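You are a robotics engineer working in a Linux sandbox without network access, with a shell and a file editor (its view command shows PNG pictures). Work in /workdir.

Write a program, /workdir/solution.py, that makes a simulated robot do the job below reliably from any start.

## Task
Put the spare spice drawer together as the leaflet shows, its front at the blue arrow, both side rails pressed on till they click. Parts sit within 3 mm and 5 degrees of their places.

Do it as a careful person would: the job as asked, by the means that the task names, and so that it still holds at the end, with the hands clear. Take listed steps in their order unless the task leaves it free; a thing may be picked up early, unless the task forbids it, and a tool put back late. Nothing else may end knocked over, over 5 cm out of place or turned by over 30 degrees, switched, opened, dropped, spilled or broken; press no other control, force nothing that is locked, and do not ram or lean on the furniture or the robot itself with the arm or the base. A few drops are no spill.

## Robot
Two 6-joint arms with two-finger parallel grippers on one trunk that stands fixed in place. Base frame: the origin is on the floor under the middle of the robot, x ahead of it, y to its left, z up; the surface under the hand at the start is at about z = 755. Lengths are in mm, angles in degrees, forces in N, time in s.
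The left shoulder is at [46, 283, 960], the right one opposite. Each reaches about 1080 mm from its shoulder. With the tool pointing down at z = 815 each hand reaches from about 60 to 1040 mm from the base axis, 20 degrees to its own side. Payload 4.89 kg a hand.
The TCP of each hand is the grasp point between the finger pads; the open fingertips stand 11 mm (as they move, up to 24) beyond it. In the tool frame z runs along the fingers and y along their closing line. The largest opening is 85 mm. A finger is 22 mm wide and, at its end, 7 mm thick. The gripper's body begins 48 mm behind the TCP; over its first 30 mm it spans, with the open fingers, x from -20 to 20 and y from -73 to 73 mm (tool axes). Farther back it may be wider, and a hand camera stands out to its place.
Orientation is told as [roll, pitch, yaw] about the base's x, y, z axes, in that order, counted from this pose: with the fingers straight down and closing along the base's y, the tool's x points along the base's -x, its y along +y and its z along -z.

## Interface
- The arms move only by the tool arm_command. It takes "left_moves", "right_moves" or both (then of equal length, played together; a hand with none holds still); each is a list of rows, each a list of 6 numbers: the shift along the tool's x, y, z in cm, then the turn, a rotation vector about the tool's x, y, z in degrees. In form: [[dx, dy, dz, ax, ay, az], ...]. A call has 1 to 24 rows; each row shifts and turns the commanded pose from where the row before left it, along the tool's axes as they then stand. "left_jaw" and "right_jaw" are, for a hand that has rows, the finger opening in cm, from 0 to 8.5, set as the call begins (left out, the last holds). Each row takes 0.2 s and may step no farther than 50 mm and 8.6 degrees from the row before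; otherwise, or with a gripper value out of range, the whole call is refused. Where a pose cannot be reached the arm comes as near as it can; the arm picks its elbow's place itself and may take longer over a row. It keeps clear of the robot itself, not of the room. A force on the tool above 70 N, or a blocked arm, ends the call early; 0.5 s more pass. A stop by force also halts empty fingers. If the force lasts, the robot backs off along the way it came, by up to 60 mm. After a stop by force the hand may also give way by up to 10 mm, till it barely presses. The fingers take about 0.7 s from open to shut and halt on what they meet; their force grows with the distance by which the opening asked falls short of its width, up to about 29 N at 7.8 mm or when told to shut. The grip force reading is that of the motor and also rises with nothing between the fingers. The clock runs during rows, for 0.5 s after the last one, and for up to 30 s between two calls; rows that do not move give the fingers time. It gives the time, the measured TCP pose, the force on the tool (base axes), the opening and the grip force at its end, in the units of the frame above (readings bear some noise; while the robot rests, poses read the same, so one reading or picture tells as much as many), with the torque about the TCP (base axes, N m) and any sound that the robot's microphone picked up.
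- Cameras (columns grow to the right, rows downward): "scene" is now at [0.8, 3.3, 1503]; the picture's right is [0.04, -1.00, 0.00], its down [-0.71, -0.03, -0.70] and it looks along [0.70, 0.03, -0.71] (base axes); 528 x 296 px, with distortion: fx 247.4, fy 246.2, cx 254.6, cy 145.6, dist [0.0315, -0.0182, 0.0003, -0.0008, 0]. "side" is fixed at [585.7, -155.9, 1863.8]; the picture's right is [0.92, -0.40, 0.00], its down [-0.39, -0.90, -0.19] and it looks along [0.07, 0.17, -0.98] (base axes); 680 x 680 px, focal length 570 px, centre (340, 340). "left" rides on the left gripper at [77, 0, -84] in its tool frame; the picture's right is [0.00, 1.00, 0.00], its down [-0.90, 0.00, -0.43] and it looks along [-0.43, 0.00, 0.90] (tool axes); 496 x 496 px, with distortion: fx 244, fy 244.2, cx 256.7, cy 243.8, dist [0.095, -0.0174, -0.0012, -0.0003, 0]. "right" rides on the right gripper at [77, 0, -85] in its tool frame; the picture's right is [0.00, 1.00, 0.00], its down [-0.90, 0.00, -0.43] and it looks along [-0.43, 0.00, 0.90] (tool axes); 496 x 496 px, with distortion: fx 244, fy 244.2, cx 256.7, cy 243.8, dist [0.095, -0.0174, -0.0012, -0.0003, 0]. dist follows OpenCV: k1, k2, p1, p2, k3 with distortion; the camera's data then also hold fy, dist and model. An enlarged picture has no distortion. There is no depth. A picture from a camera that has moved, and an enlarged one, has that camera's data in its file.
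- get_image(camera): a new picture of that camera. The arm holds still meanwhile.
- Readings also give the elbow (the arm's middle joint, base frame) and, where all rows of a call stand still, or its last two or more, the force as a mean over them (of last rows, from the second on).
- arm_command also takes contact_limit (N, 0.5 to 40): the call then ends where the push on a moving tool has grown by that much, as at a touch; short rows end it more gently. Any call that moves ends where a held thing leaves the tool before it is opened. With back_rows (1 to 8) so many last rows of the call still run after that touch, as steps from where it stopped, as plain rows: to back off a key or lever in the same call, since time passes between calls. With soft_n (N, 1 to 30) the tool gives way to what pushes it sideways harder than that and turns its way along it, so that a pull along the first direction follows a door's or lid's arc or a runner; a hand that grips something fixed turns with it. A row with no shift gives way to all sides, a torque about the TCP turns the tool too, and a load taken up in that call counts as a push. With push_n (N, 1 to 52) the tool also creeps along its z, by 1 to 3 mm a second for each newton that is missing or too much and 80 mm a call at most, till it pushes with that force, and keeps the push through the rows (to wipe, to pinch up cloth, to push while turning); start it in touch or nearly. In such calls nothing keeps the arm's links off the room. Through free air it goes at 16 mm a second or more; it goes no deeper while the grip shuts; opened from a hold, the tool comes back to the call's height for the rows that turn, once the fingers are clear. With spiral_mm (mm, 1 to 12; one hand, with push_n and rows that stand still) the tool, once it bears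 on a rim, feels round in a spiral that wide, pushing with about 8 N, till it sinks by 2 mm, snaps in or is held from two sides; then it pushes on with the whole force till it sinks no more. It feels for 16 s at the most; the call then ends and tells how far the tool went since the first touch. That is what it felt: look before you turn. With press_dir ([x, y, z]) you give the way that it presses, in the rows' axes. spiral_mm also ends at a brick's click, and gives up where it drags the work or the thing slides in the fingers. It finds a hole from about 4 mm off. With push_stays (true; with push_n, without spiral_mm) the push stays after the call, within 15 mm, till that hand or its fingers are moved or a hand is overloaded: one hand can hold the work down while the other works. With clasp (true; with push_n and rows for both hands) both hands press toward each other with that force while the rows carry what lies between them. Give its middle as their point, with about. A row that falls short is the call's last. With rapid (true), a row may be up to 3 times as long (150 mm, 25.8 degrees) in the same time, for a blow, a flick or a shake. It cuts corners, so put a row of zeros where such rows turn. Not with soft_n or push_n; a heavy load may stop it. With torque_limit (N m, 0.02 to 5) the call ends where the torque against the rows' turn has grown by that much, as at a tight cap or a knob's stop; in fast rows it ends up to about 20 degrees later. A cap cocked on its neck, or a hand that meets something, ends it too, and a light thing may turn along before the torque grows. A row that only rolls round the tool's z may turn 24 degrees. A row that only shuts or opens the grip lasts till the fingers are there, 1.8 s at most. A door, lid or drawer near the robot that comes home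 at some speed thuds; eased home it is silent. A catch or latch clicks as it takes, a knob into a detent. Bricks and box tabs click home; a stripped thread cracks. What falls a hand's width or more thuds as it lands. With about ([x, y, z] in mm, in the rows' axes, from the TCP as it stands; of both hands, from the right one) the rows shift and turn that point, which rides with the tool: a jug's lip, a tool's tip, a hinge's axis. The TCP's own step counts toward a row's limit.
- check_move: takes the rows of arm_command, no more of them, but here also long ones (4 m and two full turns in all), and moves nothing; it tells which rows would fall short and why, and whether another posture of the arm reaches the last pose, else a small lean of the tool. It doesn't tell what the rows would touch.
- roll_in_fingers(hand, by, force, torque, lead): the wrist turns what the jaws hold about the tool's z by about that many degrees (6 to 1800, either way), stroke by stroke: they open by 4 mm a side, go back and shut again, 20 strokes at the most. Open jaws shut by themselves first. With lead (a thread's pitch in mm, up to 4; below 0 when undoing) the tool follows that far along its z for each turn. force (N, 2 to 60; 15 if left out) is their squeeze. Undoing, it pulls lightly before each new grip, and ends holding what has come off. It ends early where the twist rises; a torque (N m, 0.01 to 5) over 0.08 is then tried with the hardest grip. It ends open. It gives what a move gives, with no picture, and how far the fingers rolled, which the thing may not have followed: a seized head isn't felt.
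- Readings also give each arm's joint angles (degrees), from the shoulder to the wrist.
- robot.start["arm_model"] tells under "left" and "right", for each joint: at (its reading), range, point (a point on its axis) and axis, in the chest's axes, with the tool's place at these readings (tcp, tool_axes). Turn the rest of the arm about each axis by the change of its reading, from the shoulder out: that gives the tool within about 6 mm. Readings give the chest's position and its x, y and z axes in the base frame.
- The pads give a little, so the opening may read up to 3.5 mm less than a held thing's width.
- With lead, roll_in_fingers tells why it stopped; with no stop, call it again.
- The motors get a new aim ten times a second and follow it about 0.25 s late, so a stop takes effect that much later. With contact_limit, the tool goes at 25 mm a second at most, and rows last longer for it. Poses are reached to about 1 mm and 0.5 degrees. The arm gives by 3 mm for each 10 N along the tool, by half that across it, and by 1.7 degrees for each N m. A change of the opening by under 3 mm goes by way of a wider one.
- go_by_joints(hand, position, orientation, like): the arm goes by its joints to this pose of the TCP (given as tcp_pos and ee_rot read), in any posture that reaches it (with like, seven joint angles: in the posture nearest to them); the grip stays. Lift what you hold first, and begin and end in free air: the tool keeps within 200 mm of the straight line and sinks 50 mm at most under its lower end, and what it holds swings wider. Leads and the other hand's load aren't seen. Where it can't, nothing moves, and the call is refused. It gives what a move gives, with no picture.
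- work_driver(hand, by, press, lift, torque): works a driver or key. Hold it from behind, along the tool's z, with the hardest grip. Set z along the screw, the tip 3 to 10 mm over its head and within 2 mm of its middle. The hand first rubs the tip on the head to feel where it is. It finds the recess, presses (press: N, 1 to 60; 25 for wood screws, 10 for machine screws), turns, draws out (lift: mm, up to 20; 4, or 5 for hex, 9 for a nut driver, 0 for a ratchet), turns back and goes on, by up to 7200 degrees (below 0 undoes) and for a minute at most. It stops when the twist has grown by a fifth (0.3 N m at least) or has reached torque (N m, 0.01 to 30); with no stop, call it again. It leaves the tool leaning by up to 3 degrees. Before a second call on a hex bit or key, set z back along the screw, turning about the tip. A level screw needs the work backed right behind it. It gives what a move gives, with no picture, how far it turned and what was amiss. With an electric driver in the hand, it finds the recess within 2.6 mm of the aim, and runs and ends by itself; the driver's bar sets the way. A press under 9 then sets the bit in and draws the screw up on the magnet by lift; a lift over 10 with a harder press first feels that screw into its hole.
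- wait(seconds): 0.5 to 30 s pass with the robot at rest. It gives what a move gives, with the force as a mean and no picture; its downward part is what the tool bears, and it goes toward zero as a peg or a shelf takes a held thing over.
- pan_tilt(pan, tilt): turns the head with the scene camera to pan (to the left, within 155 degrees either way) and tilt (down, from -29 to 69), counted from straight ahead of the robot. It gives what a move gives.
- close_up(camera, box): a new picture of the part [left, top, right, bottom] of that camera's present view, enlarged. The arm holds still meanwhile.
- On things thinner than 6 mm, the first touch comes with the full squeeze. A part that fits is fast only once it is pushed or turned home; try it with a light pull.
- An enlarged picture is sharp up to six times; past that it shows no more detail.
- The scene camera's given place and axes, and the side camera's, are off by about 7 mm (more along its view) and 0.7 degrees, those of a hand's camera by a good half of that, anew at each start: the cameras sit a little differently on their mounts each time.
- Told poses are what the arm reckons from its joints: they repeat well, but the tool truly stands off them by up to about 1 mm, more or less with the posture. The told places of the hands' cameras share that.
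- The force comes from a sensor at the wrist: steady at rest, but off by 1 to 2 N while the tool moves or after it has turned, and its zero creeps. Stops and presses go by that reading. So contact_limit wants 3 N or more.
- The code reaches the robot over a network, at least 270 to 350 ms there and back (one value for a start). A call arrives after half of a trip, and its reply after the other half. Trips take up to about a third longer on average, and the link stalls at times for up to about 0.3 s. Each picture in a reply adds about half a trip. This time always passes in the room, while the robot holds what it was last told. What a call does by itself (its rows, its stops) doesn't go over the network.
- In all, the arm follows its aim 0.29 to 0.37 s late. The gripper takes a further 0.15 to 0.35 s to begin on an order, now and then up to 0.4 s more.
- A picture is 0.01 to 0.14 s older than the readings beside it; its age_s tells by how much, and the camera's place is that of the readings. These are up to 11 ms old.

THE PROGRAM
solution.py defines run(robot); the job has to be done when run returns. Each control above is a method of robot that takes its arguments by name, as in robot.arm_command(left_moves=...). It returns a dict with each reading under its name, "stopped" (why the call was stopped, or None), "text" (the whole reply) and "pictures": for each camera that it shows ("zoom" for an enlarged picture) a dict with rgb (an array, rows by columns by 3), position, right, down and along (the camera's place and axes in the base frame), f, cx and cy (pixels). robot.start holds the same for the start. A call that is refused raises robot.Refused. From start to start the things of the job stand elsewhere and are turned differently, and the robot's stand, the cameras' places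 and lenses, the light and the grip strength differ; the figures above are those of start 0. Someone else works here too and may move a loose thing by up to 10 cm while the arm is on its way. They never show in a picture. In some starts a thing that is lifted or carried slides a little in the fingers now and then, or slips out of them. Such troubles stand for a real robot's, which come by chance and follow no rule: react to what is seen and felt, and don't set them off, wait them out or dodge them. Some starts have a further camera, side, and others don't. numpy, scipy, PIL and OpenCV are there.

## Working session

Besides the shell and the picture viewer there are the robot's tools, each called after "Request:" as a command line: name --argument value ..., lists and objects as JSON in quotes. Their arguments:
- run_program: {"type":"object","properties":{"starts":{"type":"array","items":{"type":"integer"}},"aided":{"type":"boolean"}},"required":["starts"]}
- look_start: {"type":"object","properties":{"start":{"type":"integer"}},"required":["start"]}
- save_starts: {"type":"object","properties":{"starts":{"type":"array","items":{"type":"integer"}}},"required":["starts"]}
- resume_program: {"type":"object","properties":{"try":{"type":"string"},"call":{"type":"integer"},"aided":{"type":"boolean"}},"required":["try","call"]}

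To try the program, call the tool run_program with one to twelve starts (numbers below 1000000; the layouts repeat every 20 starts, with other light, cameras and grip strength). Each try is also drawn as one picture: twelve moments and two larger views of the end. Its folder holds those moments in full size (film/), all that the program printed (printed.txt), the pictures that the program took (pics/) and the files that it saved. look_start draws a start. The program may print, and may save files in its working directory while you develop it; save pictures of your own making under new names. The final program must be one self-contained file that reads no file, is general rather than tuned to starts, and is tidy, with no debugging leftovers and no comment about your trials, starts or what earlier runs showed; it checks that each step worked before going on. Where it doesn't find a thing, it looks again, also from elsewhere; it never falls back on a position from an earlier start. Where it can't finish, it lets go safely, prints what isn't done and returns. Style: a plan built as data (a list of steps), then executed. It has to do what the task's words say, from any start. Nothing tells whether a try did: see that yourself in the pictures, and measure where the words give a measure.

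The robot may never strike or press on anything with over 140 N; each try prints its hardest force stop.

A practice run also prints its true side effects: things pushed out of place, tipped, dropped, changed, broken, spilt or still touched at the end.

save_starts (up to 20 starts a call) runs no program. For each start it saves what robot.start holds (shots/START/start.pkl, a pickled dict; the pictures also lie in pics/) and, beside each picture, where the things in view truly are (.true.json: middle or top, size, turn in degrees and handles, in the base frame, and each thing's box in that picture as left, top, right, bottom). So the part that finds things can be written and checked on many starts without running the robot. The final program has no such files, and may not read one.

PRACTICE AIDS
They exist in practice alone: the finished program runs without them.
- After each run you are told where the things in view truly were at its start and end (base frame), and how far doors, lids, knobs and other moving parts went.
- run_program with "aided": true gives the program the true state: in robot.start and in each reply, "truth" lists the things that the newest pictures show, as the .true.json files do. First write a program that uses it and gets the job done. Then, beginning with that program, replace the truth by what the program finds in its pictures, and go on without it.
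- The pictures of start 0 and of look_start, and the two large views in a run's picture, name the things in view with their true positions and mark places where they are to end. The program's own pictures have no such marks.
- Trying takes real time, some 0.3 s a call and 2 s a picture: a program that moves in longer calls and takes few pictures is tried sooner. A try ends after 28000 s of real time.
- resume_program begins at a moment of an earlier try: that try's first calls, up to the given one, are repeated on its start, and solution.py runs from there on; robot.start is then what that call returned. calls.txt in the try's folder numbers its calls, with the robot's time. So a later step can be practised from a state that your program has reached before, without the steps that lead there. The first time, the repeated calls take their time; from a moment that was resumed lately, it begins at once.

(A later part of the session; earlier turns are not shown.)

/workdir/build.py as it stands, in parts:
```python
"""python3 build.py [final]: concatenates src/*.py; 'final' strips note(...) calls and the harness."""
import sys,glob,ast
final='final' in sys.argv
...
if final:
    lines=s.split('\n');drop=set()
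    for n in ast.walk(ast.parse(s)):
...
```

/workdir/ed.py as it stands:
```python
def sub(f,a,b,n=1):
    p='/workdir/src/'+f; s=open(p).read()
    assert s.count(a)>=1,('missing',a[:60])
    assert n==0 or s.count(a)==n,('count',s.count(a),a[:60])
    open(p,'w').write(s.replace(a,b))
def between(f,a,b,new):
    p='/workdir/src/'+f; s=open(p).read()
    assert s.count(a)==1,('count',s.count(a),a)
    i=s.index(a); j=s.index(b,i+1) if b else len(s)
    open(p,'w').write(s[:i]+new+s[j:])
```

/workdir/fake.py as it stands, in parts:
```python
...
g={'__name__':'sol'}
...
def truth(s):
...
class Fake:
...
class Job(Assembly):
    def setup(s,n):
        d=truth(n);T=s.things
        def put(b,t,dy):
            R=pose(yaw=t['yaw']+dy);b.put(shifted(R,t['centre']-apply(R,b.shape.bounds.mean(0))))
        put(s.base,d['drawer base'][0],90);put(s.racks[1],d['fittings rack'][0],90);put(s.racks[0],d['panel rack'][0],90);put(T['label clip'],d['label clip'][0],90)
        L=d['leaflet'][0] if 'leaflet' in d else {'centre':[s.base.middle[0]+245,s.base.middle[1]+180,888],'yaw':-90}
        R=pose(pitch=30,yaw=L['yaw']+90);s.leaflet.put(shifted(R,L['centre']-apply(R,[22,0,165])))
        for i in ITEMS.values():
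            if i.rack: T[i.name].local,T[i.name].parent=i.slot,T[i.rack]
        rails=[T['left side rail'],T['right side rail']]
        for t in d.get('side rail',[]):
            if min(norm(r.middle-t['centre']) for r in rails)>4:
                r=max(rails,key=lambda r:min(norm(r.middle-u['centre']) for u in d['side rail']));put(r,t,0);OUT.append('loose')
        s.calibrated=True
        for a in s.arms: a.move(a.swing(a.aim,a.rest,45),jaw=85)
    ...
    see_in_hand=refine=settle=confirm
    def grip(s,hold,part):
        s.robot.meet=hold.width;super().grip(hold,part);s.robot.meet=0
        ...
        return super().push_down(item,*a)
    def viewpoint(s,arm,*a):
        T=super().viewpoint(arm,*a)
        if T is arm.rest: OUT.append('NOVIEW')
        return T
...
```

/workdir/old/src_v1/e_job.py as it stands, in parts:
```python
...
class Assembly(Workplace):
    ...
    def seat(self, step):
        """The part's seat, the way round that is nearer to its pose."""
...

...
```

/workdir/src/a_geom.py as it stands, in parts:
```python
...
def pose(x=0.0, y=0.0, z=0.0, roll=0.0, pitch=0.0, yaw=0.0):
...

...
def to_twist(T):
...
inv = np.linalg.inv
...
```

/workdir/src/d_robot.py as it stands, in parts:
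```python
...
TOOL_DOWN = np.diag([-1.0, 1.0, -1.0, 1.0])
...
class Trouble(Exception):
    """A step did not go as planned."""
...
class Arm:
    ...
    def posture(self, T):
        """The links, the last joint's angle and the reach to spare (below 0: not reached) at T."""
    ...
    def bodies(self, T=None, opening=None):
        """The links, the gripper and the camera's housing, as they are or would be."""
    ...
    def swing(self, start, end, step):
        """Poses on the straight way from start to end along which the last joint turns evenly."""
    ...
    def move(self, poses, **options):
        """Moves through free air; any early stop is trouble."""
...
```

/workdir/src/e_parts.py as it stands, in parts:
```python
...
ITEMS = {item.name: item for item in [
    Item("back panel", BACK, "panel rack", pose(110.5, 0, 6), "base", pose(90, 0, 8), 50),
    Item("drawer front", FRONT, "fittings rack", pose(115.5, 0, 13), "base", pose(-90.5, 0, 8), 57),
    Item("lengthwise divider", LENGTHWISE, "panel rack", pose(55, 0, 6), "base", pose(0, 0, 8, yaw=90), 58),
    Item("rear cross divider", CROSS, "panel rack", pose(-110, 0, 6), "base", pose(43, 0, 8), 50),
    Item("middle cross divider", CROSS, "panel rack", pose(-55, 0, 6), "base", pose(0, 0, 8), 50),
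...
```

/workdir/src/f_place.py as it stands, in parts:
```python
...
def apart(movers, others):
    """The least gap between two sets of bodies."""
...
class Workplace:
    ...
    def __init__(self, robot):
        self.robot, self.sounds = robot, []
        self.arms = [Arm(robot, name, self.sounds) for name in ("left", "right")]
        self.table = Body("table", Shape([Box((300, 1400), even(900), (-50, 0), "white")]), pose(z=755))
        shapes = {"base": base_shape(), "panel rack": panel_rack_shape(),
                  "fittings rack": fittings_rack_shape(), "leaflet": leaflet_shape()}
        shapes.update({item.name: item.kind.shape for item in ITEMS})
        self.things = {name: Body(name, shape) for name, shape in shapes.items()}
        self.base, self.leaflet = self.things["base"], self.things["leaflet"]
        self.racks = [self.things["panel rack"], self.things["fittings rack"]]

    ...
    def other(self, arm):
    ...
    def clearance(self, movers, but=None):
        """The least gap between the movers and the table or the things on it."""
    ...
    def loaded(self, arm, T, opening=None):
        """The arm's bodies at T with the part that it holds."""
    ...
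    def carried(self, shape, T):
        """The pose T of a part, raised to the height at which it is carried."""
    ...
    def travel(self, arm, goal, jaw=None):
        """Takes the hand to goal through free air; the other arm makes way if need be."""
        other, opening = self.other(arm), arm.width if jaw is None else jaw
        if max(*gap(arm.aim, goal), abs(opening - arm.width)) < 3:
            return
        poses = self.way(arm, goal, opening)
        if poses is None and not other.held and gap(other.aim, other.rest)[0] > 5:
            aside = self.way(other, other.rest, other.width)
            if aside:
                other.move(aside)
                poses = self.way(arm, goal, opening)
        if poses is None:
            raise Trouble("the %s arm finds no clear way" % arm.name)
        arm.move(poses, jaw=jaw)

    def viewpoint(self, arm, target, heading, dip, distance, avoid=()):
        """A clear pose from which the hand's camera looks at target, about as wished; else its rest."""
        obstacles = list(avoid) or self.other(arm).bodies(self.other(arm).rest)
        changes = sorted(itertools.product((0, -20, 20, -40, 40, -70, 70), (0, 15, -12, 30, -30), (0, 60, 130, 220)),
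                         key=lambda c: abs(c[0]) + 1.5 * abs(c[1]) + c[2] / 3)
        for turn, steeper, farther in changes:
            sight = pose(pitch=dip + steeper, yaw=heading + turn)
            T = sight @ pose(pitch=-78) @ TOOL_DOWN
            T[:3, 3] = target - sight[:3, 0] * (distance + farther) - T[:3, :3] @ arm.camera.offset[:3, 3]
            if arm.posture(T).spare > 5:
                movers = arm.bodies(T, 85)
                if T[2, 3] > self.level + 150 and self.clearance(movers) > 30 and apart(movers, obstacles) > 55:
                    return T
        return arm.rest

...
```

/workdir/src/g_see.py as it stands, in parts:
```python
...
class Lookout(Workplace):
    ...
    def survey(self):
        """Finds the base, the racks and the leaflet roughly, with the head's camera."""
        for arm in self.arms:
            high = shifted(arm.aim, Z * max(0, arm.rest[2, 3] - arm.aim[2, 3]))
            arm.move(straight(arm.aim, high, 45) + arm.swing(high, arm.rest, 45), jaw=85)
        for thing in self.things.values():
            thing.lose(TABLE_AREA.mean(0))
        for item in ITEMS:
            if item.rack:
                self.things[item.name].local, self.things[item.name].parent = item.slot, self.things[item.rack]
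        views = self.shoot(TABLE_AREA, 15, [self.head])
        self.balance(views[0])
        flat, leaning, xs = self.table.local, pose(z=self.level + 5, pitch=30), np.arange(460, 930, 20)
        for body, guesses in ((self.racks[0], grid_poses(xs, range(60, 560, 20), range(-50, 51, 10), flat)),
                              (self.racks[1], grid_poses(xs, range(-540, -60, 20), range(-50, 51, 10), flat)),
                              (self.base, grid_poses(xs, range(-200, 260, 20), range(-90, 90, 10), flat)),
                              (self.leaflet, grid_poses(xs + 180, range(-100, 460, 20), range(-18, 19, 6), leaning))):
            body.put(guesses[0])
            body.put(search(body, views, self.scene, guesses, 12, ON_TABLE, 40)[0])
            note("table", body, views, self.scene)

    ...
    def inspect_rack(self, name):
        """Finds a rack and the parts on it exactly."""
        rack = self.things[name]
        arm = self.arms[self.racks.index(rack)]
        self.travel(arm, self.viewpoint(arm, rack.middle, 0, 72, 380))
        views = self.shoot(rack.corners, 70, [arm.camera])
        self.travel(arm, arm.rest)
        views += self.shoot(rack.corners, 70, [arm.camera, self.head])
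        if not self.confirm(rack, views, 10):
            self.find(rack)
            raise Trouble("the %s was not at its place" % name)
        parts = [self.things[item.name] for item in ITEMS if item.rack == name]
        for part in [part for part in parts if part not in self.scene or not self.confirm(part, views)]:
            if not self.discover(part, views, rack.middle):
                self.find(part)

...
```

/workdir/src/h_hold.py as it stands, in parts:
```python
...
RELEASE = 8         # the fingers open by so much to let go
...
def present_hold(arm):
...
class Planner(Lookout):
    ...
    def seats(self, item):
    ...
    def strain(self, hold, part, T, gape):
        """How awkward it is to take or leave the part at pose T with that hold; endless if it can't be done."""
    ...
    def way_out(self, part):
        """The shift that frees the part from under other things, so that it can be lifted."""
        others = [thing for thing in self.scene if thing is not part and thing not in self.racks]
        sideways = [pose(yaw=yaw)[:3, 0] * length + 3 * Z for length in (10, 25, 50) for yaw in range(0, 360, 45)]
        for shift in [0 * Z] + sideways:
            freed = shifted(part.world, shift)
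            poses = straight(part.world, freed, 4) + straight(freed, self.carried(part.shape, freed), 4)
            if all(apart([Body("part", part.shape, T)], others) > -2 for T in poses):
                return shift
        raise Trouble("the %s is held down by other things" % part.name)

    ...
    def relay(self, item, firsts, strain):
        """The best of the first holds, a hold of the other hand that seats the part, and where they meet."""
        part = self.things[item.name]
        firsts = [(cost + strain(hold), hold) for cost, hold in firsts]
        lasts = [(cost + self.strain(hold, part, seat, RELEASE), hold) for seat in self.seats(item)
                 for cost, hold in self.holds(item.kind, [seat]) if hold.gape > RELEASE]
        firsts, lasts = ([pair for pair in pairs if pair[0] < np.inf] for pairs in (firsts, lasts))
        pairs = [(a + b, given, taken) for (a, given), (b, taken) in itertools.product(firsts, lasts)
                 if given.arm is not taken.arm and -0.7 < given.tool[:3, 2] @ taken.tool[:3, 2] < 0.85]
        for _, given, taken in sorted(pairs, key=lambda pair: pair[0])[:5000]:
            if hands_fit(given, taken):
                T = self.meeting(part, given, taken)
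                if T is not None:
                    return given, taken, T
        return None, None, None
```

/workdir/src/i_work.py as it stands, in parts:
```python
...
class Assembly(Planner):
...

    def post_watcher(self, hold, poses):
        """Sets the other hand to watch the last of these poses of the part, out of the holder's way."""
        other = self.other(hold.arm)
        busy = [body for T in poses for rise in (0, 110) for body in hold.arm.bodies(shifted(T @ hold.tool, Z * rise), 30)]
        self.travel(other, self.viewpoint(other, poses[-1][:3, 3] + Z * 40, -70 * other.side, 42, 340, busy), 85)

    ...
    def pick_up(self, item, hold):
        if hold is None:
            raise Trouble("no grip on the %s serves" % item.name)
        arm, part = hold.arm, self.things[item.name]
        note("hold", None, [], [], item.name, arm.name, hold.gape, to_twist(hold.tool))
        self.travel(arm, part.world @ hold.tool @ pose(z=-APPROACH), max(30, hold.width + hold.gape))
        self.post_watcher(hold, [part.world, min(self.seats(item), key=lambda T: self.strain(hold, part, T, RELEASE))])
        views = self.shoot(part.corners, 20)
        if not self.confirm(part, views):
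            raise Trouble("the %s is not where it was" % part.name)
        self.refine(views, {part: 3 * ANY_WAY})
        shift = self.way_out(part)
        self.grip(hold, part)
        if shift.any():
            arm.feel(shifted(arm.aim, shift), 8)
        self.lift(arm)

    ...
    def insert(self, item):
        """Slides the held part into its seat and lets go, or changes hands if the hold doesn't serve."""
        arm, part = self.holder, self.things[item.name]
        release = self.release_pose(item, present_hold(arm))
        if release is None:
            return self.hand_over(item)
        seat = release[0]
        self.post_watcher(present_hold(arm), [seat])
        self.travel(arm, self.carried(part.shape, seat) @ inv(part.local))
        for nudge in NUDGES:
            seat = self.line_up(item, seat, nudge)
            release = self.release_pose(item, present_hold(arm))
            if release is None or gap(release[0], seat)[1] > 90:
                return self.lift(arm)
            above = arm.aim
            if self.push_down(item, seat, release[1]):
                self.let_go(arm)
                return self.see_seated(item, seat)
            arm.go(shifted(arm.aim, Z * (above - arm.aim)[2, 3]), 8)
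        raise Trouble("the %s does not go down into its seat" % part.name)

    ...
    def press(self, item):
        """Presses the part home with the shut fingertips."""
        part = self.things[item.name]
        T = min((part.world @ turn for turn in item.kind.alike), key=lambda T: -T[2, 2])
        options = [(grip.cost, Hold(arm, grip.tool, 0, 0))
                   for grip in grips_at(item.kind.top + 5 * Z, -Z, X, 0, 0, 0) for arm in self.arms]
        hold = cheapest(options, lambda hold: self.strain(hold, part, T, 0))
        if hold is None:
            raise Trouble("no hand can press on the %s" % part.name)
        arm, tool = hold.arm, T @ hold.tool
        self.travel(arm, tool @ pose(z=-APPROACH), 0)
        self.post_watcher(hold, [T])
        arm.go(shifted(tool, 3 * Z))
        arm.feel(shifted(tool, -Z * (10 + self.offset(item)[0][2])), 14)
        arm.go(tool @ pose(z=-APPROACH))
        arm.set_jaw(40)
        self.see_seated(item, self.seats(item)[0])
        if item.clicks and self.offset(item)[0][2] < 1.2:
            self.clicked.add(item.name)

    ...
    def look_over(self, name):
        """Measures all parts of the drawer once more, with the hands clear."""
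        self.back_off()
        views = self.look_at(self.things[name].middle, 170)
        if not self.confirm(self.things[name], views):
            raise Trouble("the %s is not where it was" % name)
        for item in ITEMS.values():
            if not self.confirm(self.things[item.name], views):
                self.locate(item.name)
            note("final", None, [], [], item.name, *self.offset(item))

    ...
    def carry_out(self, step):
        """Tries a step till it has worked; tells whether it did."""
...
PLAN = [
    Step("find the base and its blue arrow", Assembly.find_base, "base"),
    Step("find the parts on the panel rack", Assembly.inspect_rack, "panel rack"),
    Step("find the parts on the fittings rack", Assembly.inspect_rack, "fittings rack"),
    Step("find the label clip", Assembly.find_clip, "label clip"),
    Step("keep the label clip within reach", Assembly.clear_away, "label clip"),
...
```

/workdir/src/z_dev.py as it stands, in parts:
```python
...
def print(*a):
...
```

```bash
cd /workdir && python3 - <<'E'
from ed import *
sub('f_place.py','for item in ITEMS}','for item in ITEMS.values()}')
sub('g_see.py','for item in ITEMS:','for item in ITEMS.values():')
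sub('g_see.py','for item in ITEMS if','for item in ITEMS.values() if')
E
cat > fk.sh <<'E'
#!/bin/bash
cd /workdir; timeout 560 python3 fake.py 0 1 2 3 4 5 6 7 8 9 > /tmp/a.txt 2>&1 & timeout 560 python3 fake.py 10 11 12 13 14 15 16 17 18 19 > /tmp/b.txt 2>&1; wait; tail -qn 14 /tmp/a.txt /tmp/b.txt | cut -c1-330
E
chmod +x fk.sh; ./fk.sh
```

```text
0 32s c124 r1159 ba:L | dr:R | le:L | re:L y22 | mi:L y22 | fr:L y22 | le:R | ri:R | ba:R! | la:R l-12
1 35s c125 r1253 ba:L | dr:R | le:L | re:L y-22 | mi:L y-22 | fr:L y-22 | le:R | ri:R | ba:R! | la:R! y11
2 23s c137 r1434 la:L | DOWN[ 630. -200.  764.] | ba:L | dr:R | le:L | re:L y-22 | mi:L y-22 | fr:L y-22 | le:R | ri:R | ba:R! | la:R
3 19s c125 r1184 ba:L | dr:R | le:L | re:L y22 | mi:L y22 | fr:L y-22 | le:R | ri:R | ba:R! | la:R
4 12s c123 r1155 loose | ba:L | dr:R | le:L | re:L y22 | mi:L y22 | fr:L y22 | le:R | ri:R | ba:R! | la:R
Traceback (most recent call last):
  File "/workdir/fake.py", line 73, in <module>
    t=time.time();OUT.clear();j=Job(Fake(n));j.setup(n);g['ATTEMPTS']=1
                                             ~~~~~~~^^^
  File "/workdir/fake.py", line 46, in setup
    put(s.base,d['drawer base'][0],90);put(s.racks[1],d['fittings rack'][0],90);put(s.racks[0],d['panel rack'][0],90);put(T['label clip'],d['label clip'][0],90)
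                                                                                               ~^^^^^^^^^^^^^^
KeyError: 'panel rack'
10 32s c118 r1061 ba:L | dr:R | le:L | re:L y-22 | mi:L y-22 | fr:L y-22 | le:R | ri:R | ba:R! | la:R l-12
11 23s c125 r1276 ba:L | dr:R | le:L | re:L y-22 | mi:L y-22 | fr:L y-22 | le:R | ri:R | ba:R! | la:L
12 23s c137 r1321 la:R | DOWN[590. 220. 764.] | ba:L | dr:R | le:L | re:L y-22 | mi:L y-22 | fr:L y-22 | le:R | ri:R | ba:R! | la:L
13 16s c133 r1374 ba:L | dr:R | le:L | re:L y-22 | mi:L y22 | fr:L y22 | le:R | ri:R | ba:R! | la:R
14 23s c120 r1113 ba:L | dr:R | le:L | re:L y22 | mi:L y-22 | fr:L y-22 | le:R | ri:R | ba:R! | la:R
15 21s c118 r1073 ba:L | dr:R | le:L | re:L y22 | mi:L y22 | fr:L y22 | le:R | ri:R | ba:R! | la:R y-12 l12
16 16s c128 r1395 ba:L | dr:R | le:L | re:L y22 | mi:L y22 | fr:L y22 | le:R | ri:R | ba:R! | la:R
17 13s c123 r1157 ba:L | dr:R | le:L | re:L y22 | mi:L y22 | fr:L y22 | le:R | ri:R | ba:R! | la:R
18 26s c132 r1213 la:R | DOWN[ 690. -220.  764.] | ba:L | dr:R | le:L | re:L y22 | mi:L y22 | fr:L y22 | le:R | ri:R | ba:R! | la:R!
19 18s c128 r1360 ba:L | dr:R | le:L | re:L y-22 | mi:L y-22 | fr:L y-22 | le:R | ri:R | ba:R! | la:L | <<While trying to fit the label clip: the right arm finds no clear way>> | DOWN[ 670. -100.  764.]
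```

```bash
cd /workdir && grep -h -E "table (panel|leaf)" runs/010_start{2,5}/log.txt runs/011_start{12,13,14,16}/log.txt | cut -c1-90; python3 - <<'E'
s=open('fake.py').read()
s=s.replace("d=truth(n);T=s.things","d=truth(n);T=s.things;d.setdefault('panel rack',[{'centre':[700,450,762],'yaw':-90}])")
open('fake.py','w').write(s)
E
cat > /tmp/t.py <<'E'
import sys;sys.path.insert(0,'/workdir')
from fake import *
import fake
j=Job(Fake(19));j.setup(19);g['ATTEMPTS']=1
w=Job.way
def way(s,arm,goal,op):
    r=w(s,arm,goal,op)
    if r is None:
        o=s.other(arm)
        print(arm.name,to_twist(arm.aim@TOOL_DOWN),to_twist(goal@TOOL_DOWN),'other',to_twist(o.aim@TOOL_DOWN),apart(arm.bodies(),o.bodies()),apart(arm.bodies(goal),o.bodies()),s.clearance(arm.bodies()))
        for T in arm.swing(arm.aim,goal,45): print(T[:3,3],'%.0f %.0f %.0f'%(apart(arm.bodies(T),o.bodies()),s.clearance(arm.bodies(T,85)),arm.posture(T).spare))
    return r
Job.way=way
for st in PLAN[4:]:
    if not j.carry_out(st): break
E
python3 /tmp/t.py
```

```text
#1 13s table panel rack [645.14 295.71 755.00 0.00 0.00 -6.90] [0.19 0.19 0.18]
#4 26s table leaflet [826.96 190.92 760.00 -0.00 30.00 0.88] [0.61 0.60 0.60]
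#1 13s table panel rack [761.45 413.63 755.00 0.00 0.00 -23.88] [0.18 0.16 0.16]
#4 25s table leaflet [940.27 325.77 760.00 -0.00 30.00 0.85] [0.56 0.56 0.55]
#1 26s table panel rack [694.86 368.16 755.00 0.00 0.00 -24.77] [0.17 0.17 0.17]
#4 56s table leaflet [869.31 285.11 760.00 -0.00 30.00 0.17] [0.53 0.52 0.52]
#1 8s table panel rack [713.43 284.71 755.00 0.00 0.00 -18.82] [0.15 0.14 0.14]
#4 16s table leaflet [882.54 221.12 760.00 -0.00 30.00 -0.45] [0.45 0.45 0.45]
#1 17s table panel rack [711.13 332.02 755.00 0.00 0.00 7.85] [0.17 0.17 0.17]
#4 24s table leaflet [865.86 214.69 760.00 -0.00 30.00 2.05] [0.56 0.56 0.56]
#1 22s table panel rack [691.74 314.76 755.00 0.00 0.00 -8.87] [0.14 0.14 0.14]
#4 51s table leaflet [852.52 178.96 760.00 -0.00 30.00 1.11] [0.49 0.49 0.48]
left [ 494.  335. 1073.  -22.  -31.  -68.] [ 575. -124.  838.    0.    0.  -21.] other [542. 203. 891.   0.   0.   8.] 60.75149965013837 -77.86343348188029 252.2552249824178
[ 497.  314. 1062.] 60 233 143
[ 501.  293. 1052.] 51 215 149
[ 505.  272. 1041.] 32 198 148
[ 508.  252. 1030.] 12 183 147
[ 512.  231. 1020.] -6 167 149
[ 516.  210. 1009.] -18 152 152
[520. 189. 998.] -37 139 157
[523. 168. 988.] -47 125 164
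[527. 147. 977.] -57 113 173
[531. 126. 966.] -66 102 184
[534. 106. 956.] -57 91 196
[538.  85. 945.] -51 83 209
[542.  64. 934.] -57 81 224
[545.  43. 924.] -71 82 240
[549.  22. 913.] -74 73 247
[553.   1. 902.] -78 65 253
[557. -20. 892.] -71 60 258
[560. -41. 881.] -80 49 242
[564. -61. 870.] -67 36 222
[568. -82. 860.] -73 25 201
[ 571. -103.  849.] -79 24 179
[ 575. -124.  838.] -78 28 157
right [354.  54. 971.  17. -64.  27.] [ 500.   34. 1068.   22.  -31.   68.] other [ 575. -124.  891.    0.   -0.  -21.] 61.015676054427814 -40.3361063708552 138.42470860510517
[365.  52. 978.] 64 140 59
[375.  51. 985.] 64 143 61
[386.  49. 992.] 61 147 64
[396.  48. 999.] 56 151 71
[ 406.   47. 1006.] 38 154 79
[ 417.   45. 1013.] 21 158 89
[ 427.   44. 1020.] 4 164 101
[ 437.   42. 1027.] -10 170 115
[ 448.   41. 1034.] -17 176 130
[ 458.   39. 1041.] -20 184 147
[ 469.   38. 1048.] -26 191 165
[ 479.   36. 1054.] -39 198 184
[ 489.   35. 1061.] -50 202 187
[ 500.   34. 1068.] -40 206 180
```

```bash
cd /workdir && python3 - <<'E'
from ed import *
between('f_place.py','        poses = self.way(arm, goal, opening)\n        if poses is None and not','    def viewpoint','''        crowded = not other.held and apart(self.loaded(arm, goal, opening), other.bodies()) < 60
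        poses = None if crowded else self.way(arm, goal, opening)
        if poses is None and not other.held:
            other.move(self.way(other, other.rest, other.width) or [])
            poses = self.way(arm, goal, opening)
        if poses is None:
            raise Trouble("the %s arm finds no clear way" % arm.name)
        arm.move(poses, jaw=jaw)

''')
sub('f_place.py','apart(movers, obstacles) > 55','apart(movers, obstacles) > 65')
sub('i_work.py','''        self.post_watcher(hold, [part.world, min(self.seats(item), key=lambda T: self.strain(hold, part, T, RELEASE))])
''','')
between('i_work.py','    def post_watcher','    def grip(','''    def post_watcher(self, arm, tool, target):
        """Sets the other hand to watch the target, out of the way of the arm that works at the pose tool."""
        other = self.other(arm)
        busy = arm.bodies() + arm.bodies(tool)
        self.travel(other, self.viewpoint(other, target, -70 * other.side, 42, 340, busy), 85)

''')
sub('i_work.py','''        self.post_watcher(present_hold(arm), [seat])
        self.travel(arm, self.carried(part.shape, seat) @ inv(part.local))
''','''        self.travel(arm, self.carried(part.shape, seat) @ inv(part.local))
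        self.post_watcher(arm, seat @ inv(part.local), seat[:3, 3] + 40 * Z)
''')
sub('i_work.py','self.post_watcher(hold, [T])','self.post_watcher(arm, tool, part.middle)')
sub('h_hold.py','(18, 8)','(18, 9)')
sub('h_hold.py','if hold.gape > RELEASE]','if hold.gape > 9]')
s=open('fake.py').read()
s=s.replace("[700,450,762],'yaw':-90","[765,410,762],'yaw':-114")
open('fake.py','w').write(s)
E
./fk.sh
```

```text
0 22s c125 r1261 ba:L | dr:R | le:L | re:L y22 | mi:L y22 | fr:L y22 | le:R | ri:R | ba:R | la:R l-12
1 25s c130 r1383 ba:L | dr:R | le:L | re:L y-22 | mi:L y-22 | fr:L y-22 | le:R | ri:R | ba:R | la:R y11
2 17s c142 r1577 la:L | DOWN[ 630. -200.  764.] | ba:L | dr:R | le:L | re:L y-22 | mi:L y-22 | fr:L y-22 | le:R | ri:R | ba:R | la:R
3 12s c127 r1309 ba:L | dr:R | le:L | re:L y22 | mi:L y22 | fr:L y-22 | le:R | ri:R | ba:R | la:R
4 10s c125 r1211 loose | ba:L | dr:R | le:L | re:L y22 | mi:L y22 | fr:L y22 | le:R | ri:R | ba:R | la:R
5 0s c6 r62 ba:L y-62 | <<While trying to fit the back panel: the back panel is held down by other things>>
6 35s c137 r1402 la:L | DOWN[630. 220. 764.] | ba:L l-12 | dr:R | le:L | re:L y-22 | mi:L y22 | fr:L y22 | le:R l12 | ri:R | ba:R | la:L
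7 15s c127 r1307 ba:L | dr:R | le:L | re:L y22 | mi:L y-22 | fr:L y-22 | le:R | ri:R | ba:R | la:L
8 37s c129 r1369 ba:L | dr:R l12 | le:L | re:L y-22 | mi:L y-22 | fr:L y-22 | le:R t-14 | ri:R | ba:R l12 | la:R y13 l-24
9 24s c134 r1451 loose | ba:L | dr:R l-12 | le:L | re:L y-22 | mi:L y-22 | fr:L y-22 | le:R | ri:R | ba:R y20 l-12 | la:R
10 21s c122 r1191 ba:L | dr:R | le:L | re:L y-22 | mi:L y-22 | fr:L y-22 | le:R | ri:R | ba:R | la:R l-12
11 17s c128 r1327 ba:L | dr:R | le:L | re:L y-22 | mi:L y-22 | fr:L y-22 | le:R | ri:R | ba:R | la:L
12 15s c140 r1443 la:R | DOWN[590. 220. 764.] | ba:L | dr:R | le:L | re:L y-22 | mi:L y-22 | fr:L y-22 | le:R | ri:R | ba:R | la:L
13 12s c135 r1408 ba:L | dr:R | le:L | re:L y-22 | mi:L y22 | fr:L y22 | le:R | ri:R | ba:R | la:R
14 16s c125 r1250 ba:L | dr:R | le:L | re:L y22 | mi:L y-22 | fr:L y-22 | le:R | ri:R | ba:R | la:R
15 19s c123 r1209 ba:L | dr:R | le:L | re:L y22 | mi:L y22 | fr:L y22 | le:R | ri:R | ba:R | la:R y-12 l12
16 18s c133 r1539 ba:L | dr:R | le:L | re:L y22 | mi:L y22 | fr:L y22 | le:R | ri:R | ba:R | la:R
17 12s c128 r1299 ba:L | dr:R | le:L | re:L y22 | mi:L y22 | fr:L y22 | le:R | ri:R | ba:R | la:R
18 21s c135 r1305 la:R | DOWN[ 690. -220.  764.] | ba:L | dr:R | le:L | re:L y22 | mi:L y22 | fr:L y22 | le:R | ri:R | ba:R | la:R
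19 19s c131 r1425 ba:L | dr:R | le:L | re:L y-22 | mi:L y-22 | fr:L y-22 | le:R | ri:R | ba:R | la:L
```

```bash
cd /workdir && python3 - <<'E'
from ed import *
sub('h_hold.py','if thing is not part and thing not in self.racks]','if thing not in [part, self.leaflet] + self.racks]')
s=open('fake.py').read()
s=s.replace("        for i in ITEMS.values():\n            if i.rack","        K={2:(827,191),5:(940,326),12:(869,285),13:(882,221),14:(866,215),16:(852,179)}\n        if n in K: s.leaflet.put(pose(*K[n],760,pitch=30))\n        for i in ITEMS.values():\n            if i.rack")
open('fake.py','w').write(s)
E
python3 fake.py 5; python3 build.py
```

```text
5 49s c129 r1359 ba:L | dr:R l12 | le:L | re:L y-22 | mi:L y-22 | fr:L y-22 | le:R t-14 | ri:R | ba:R l12 | la:R y-26 l41
1932 lines
```

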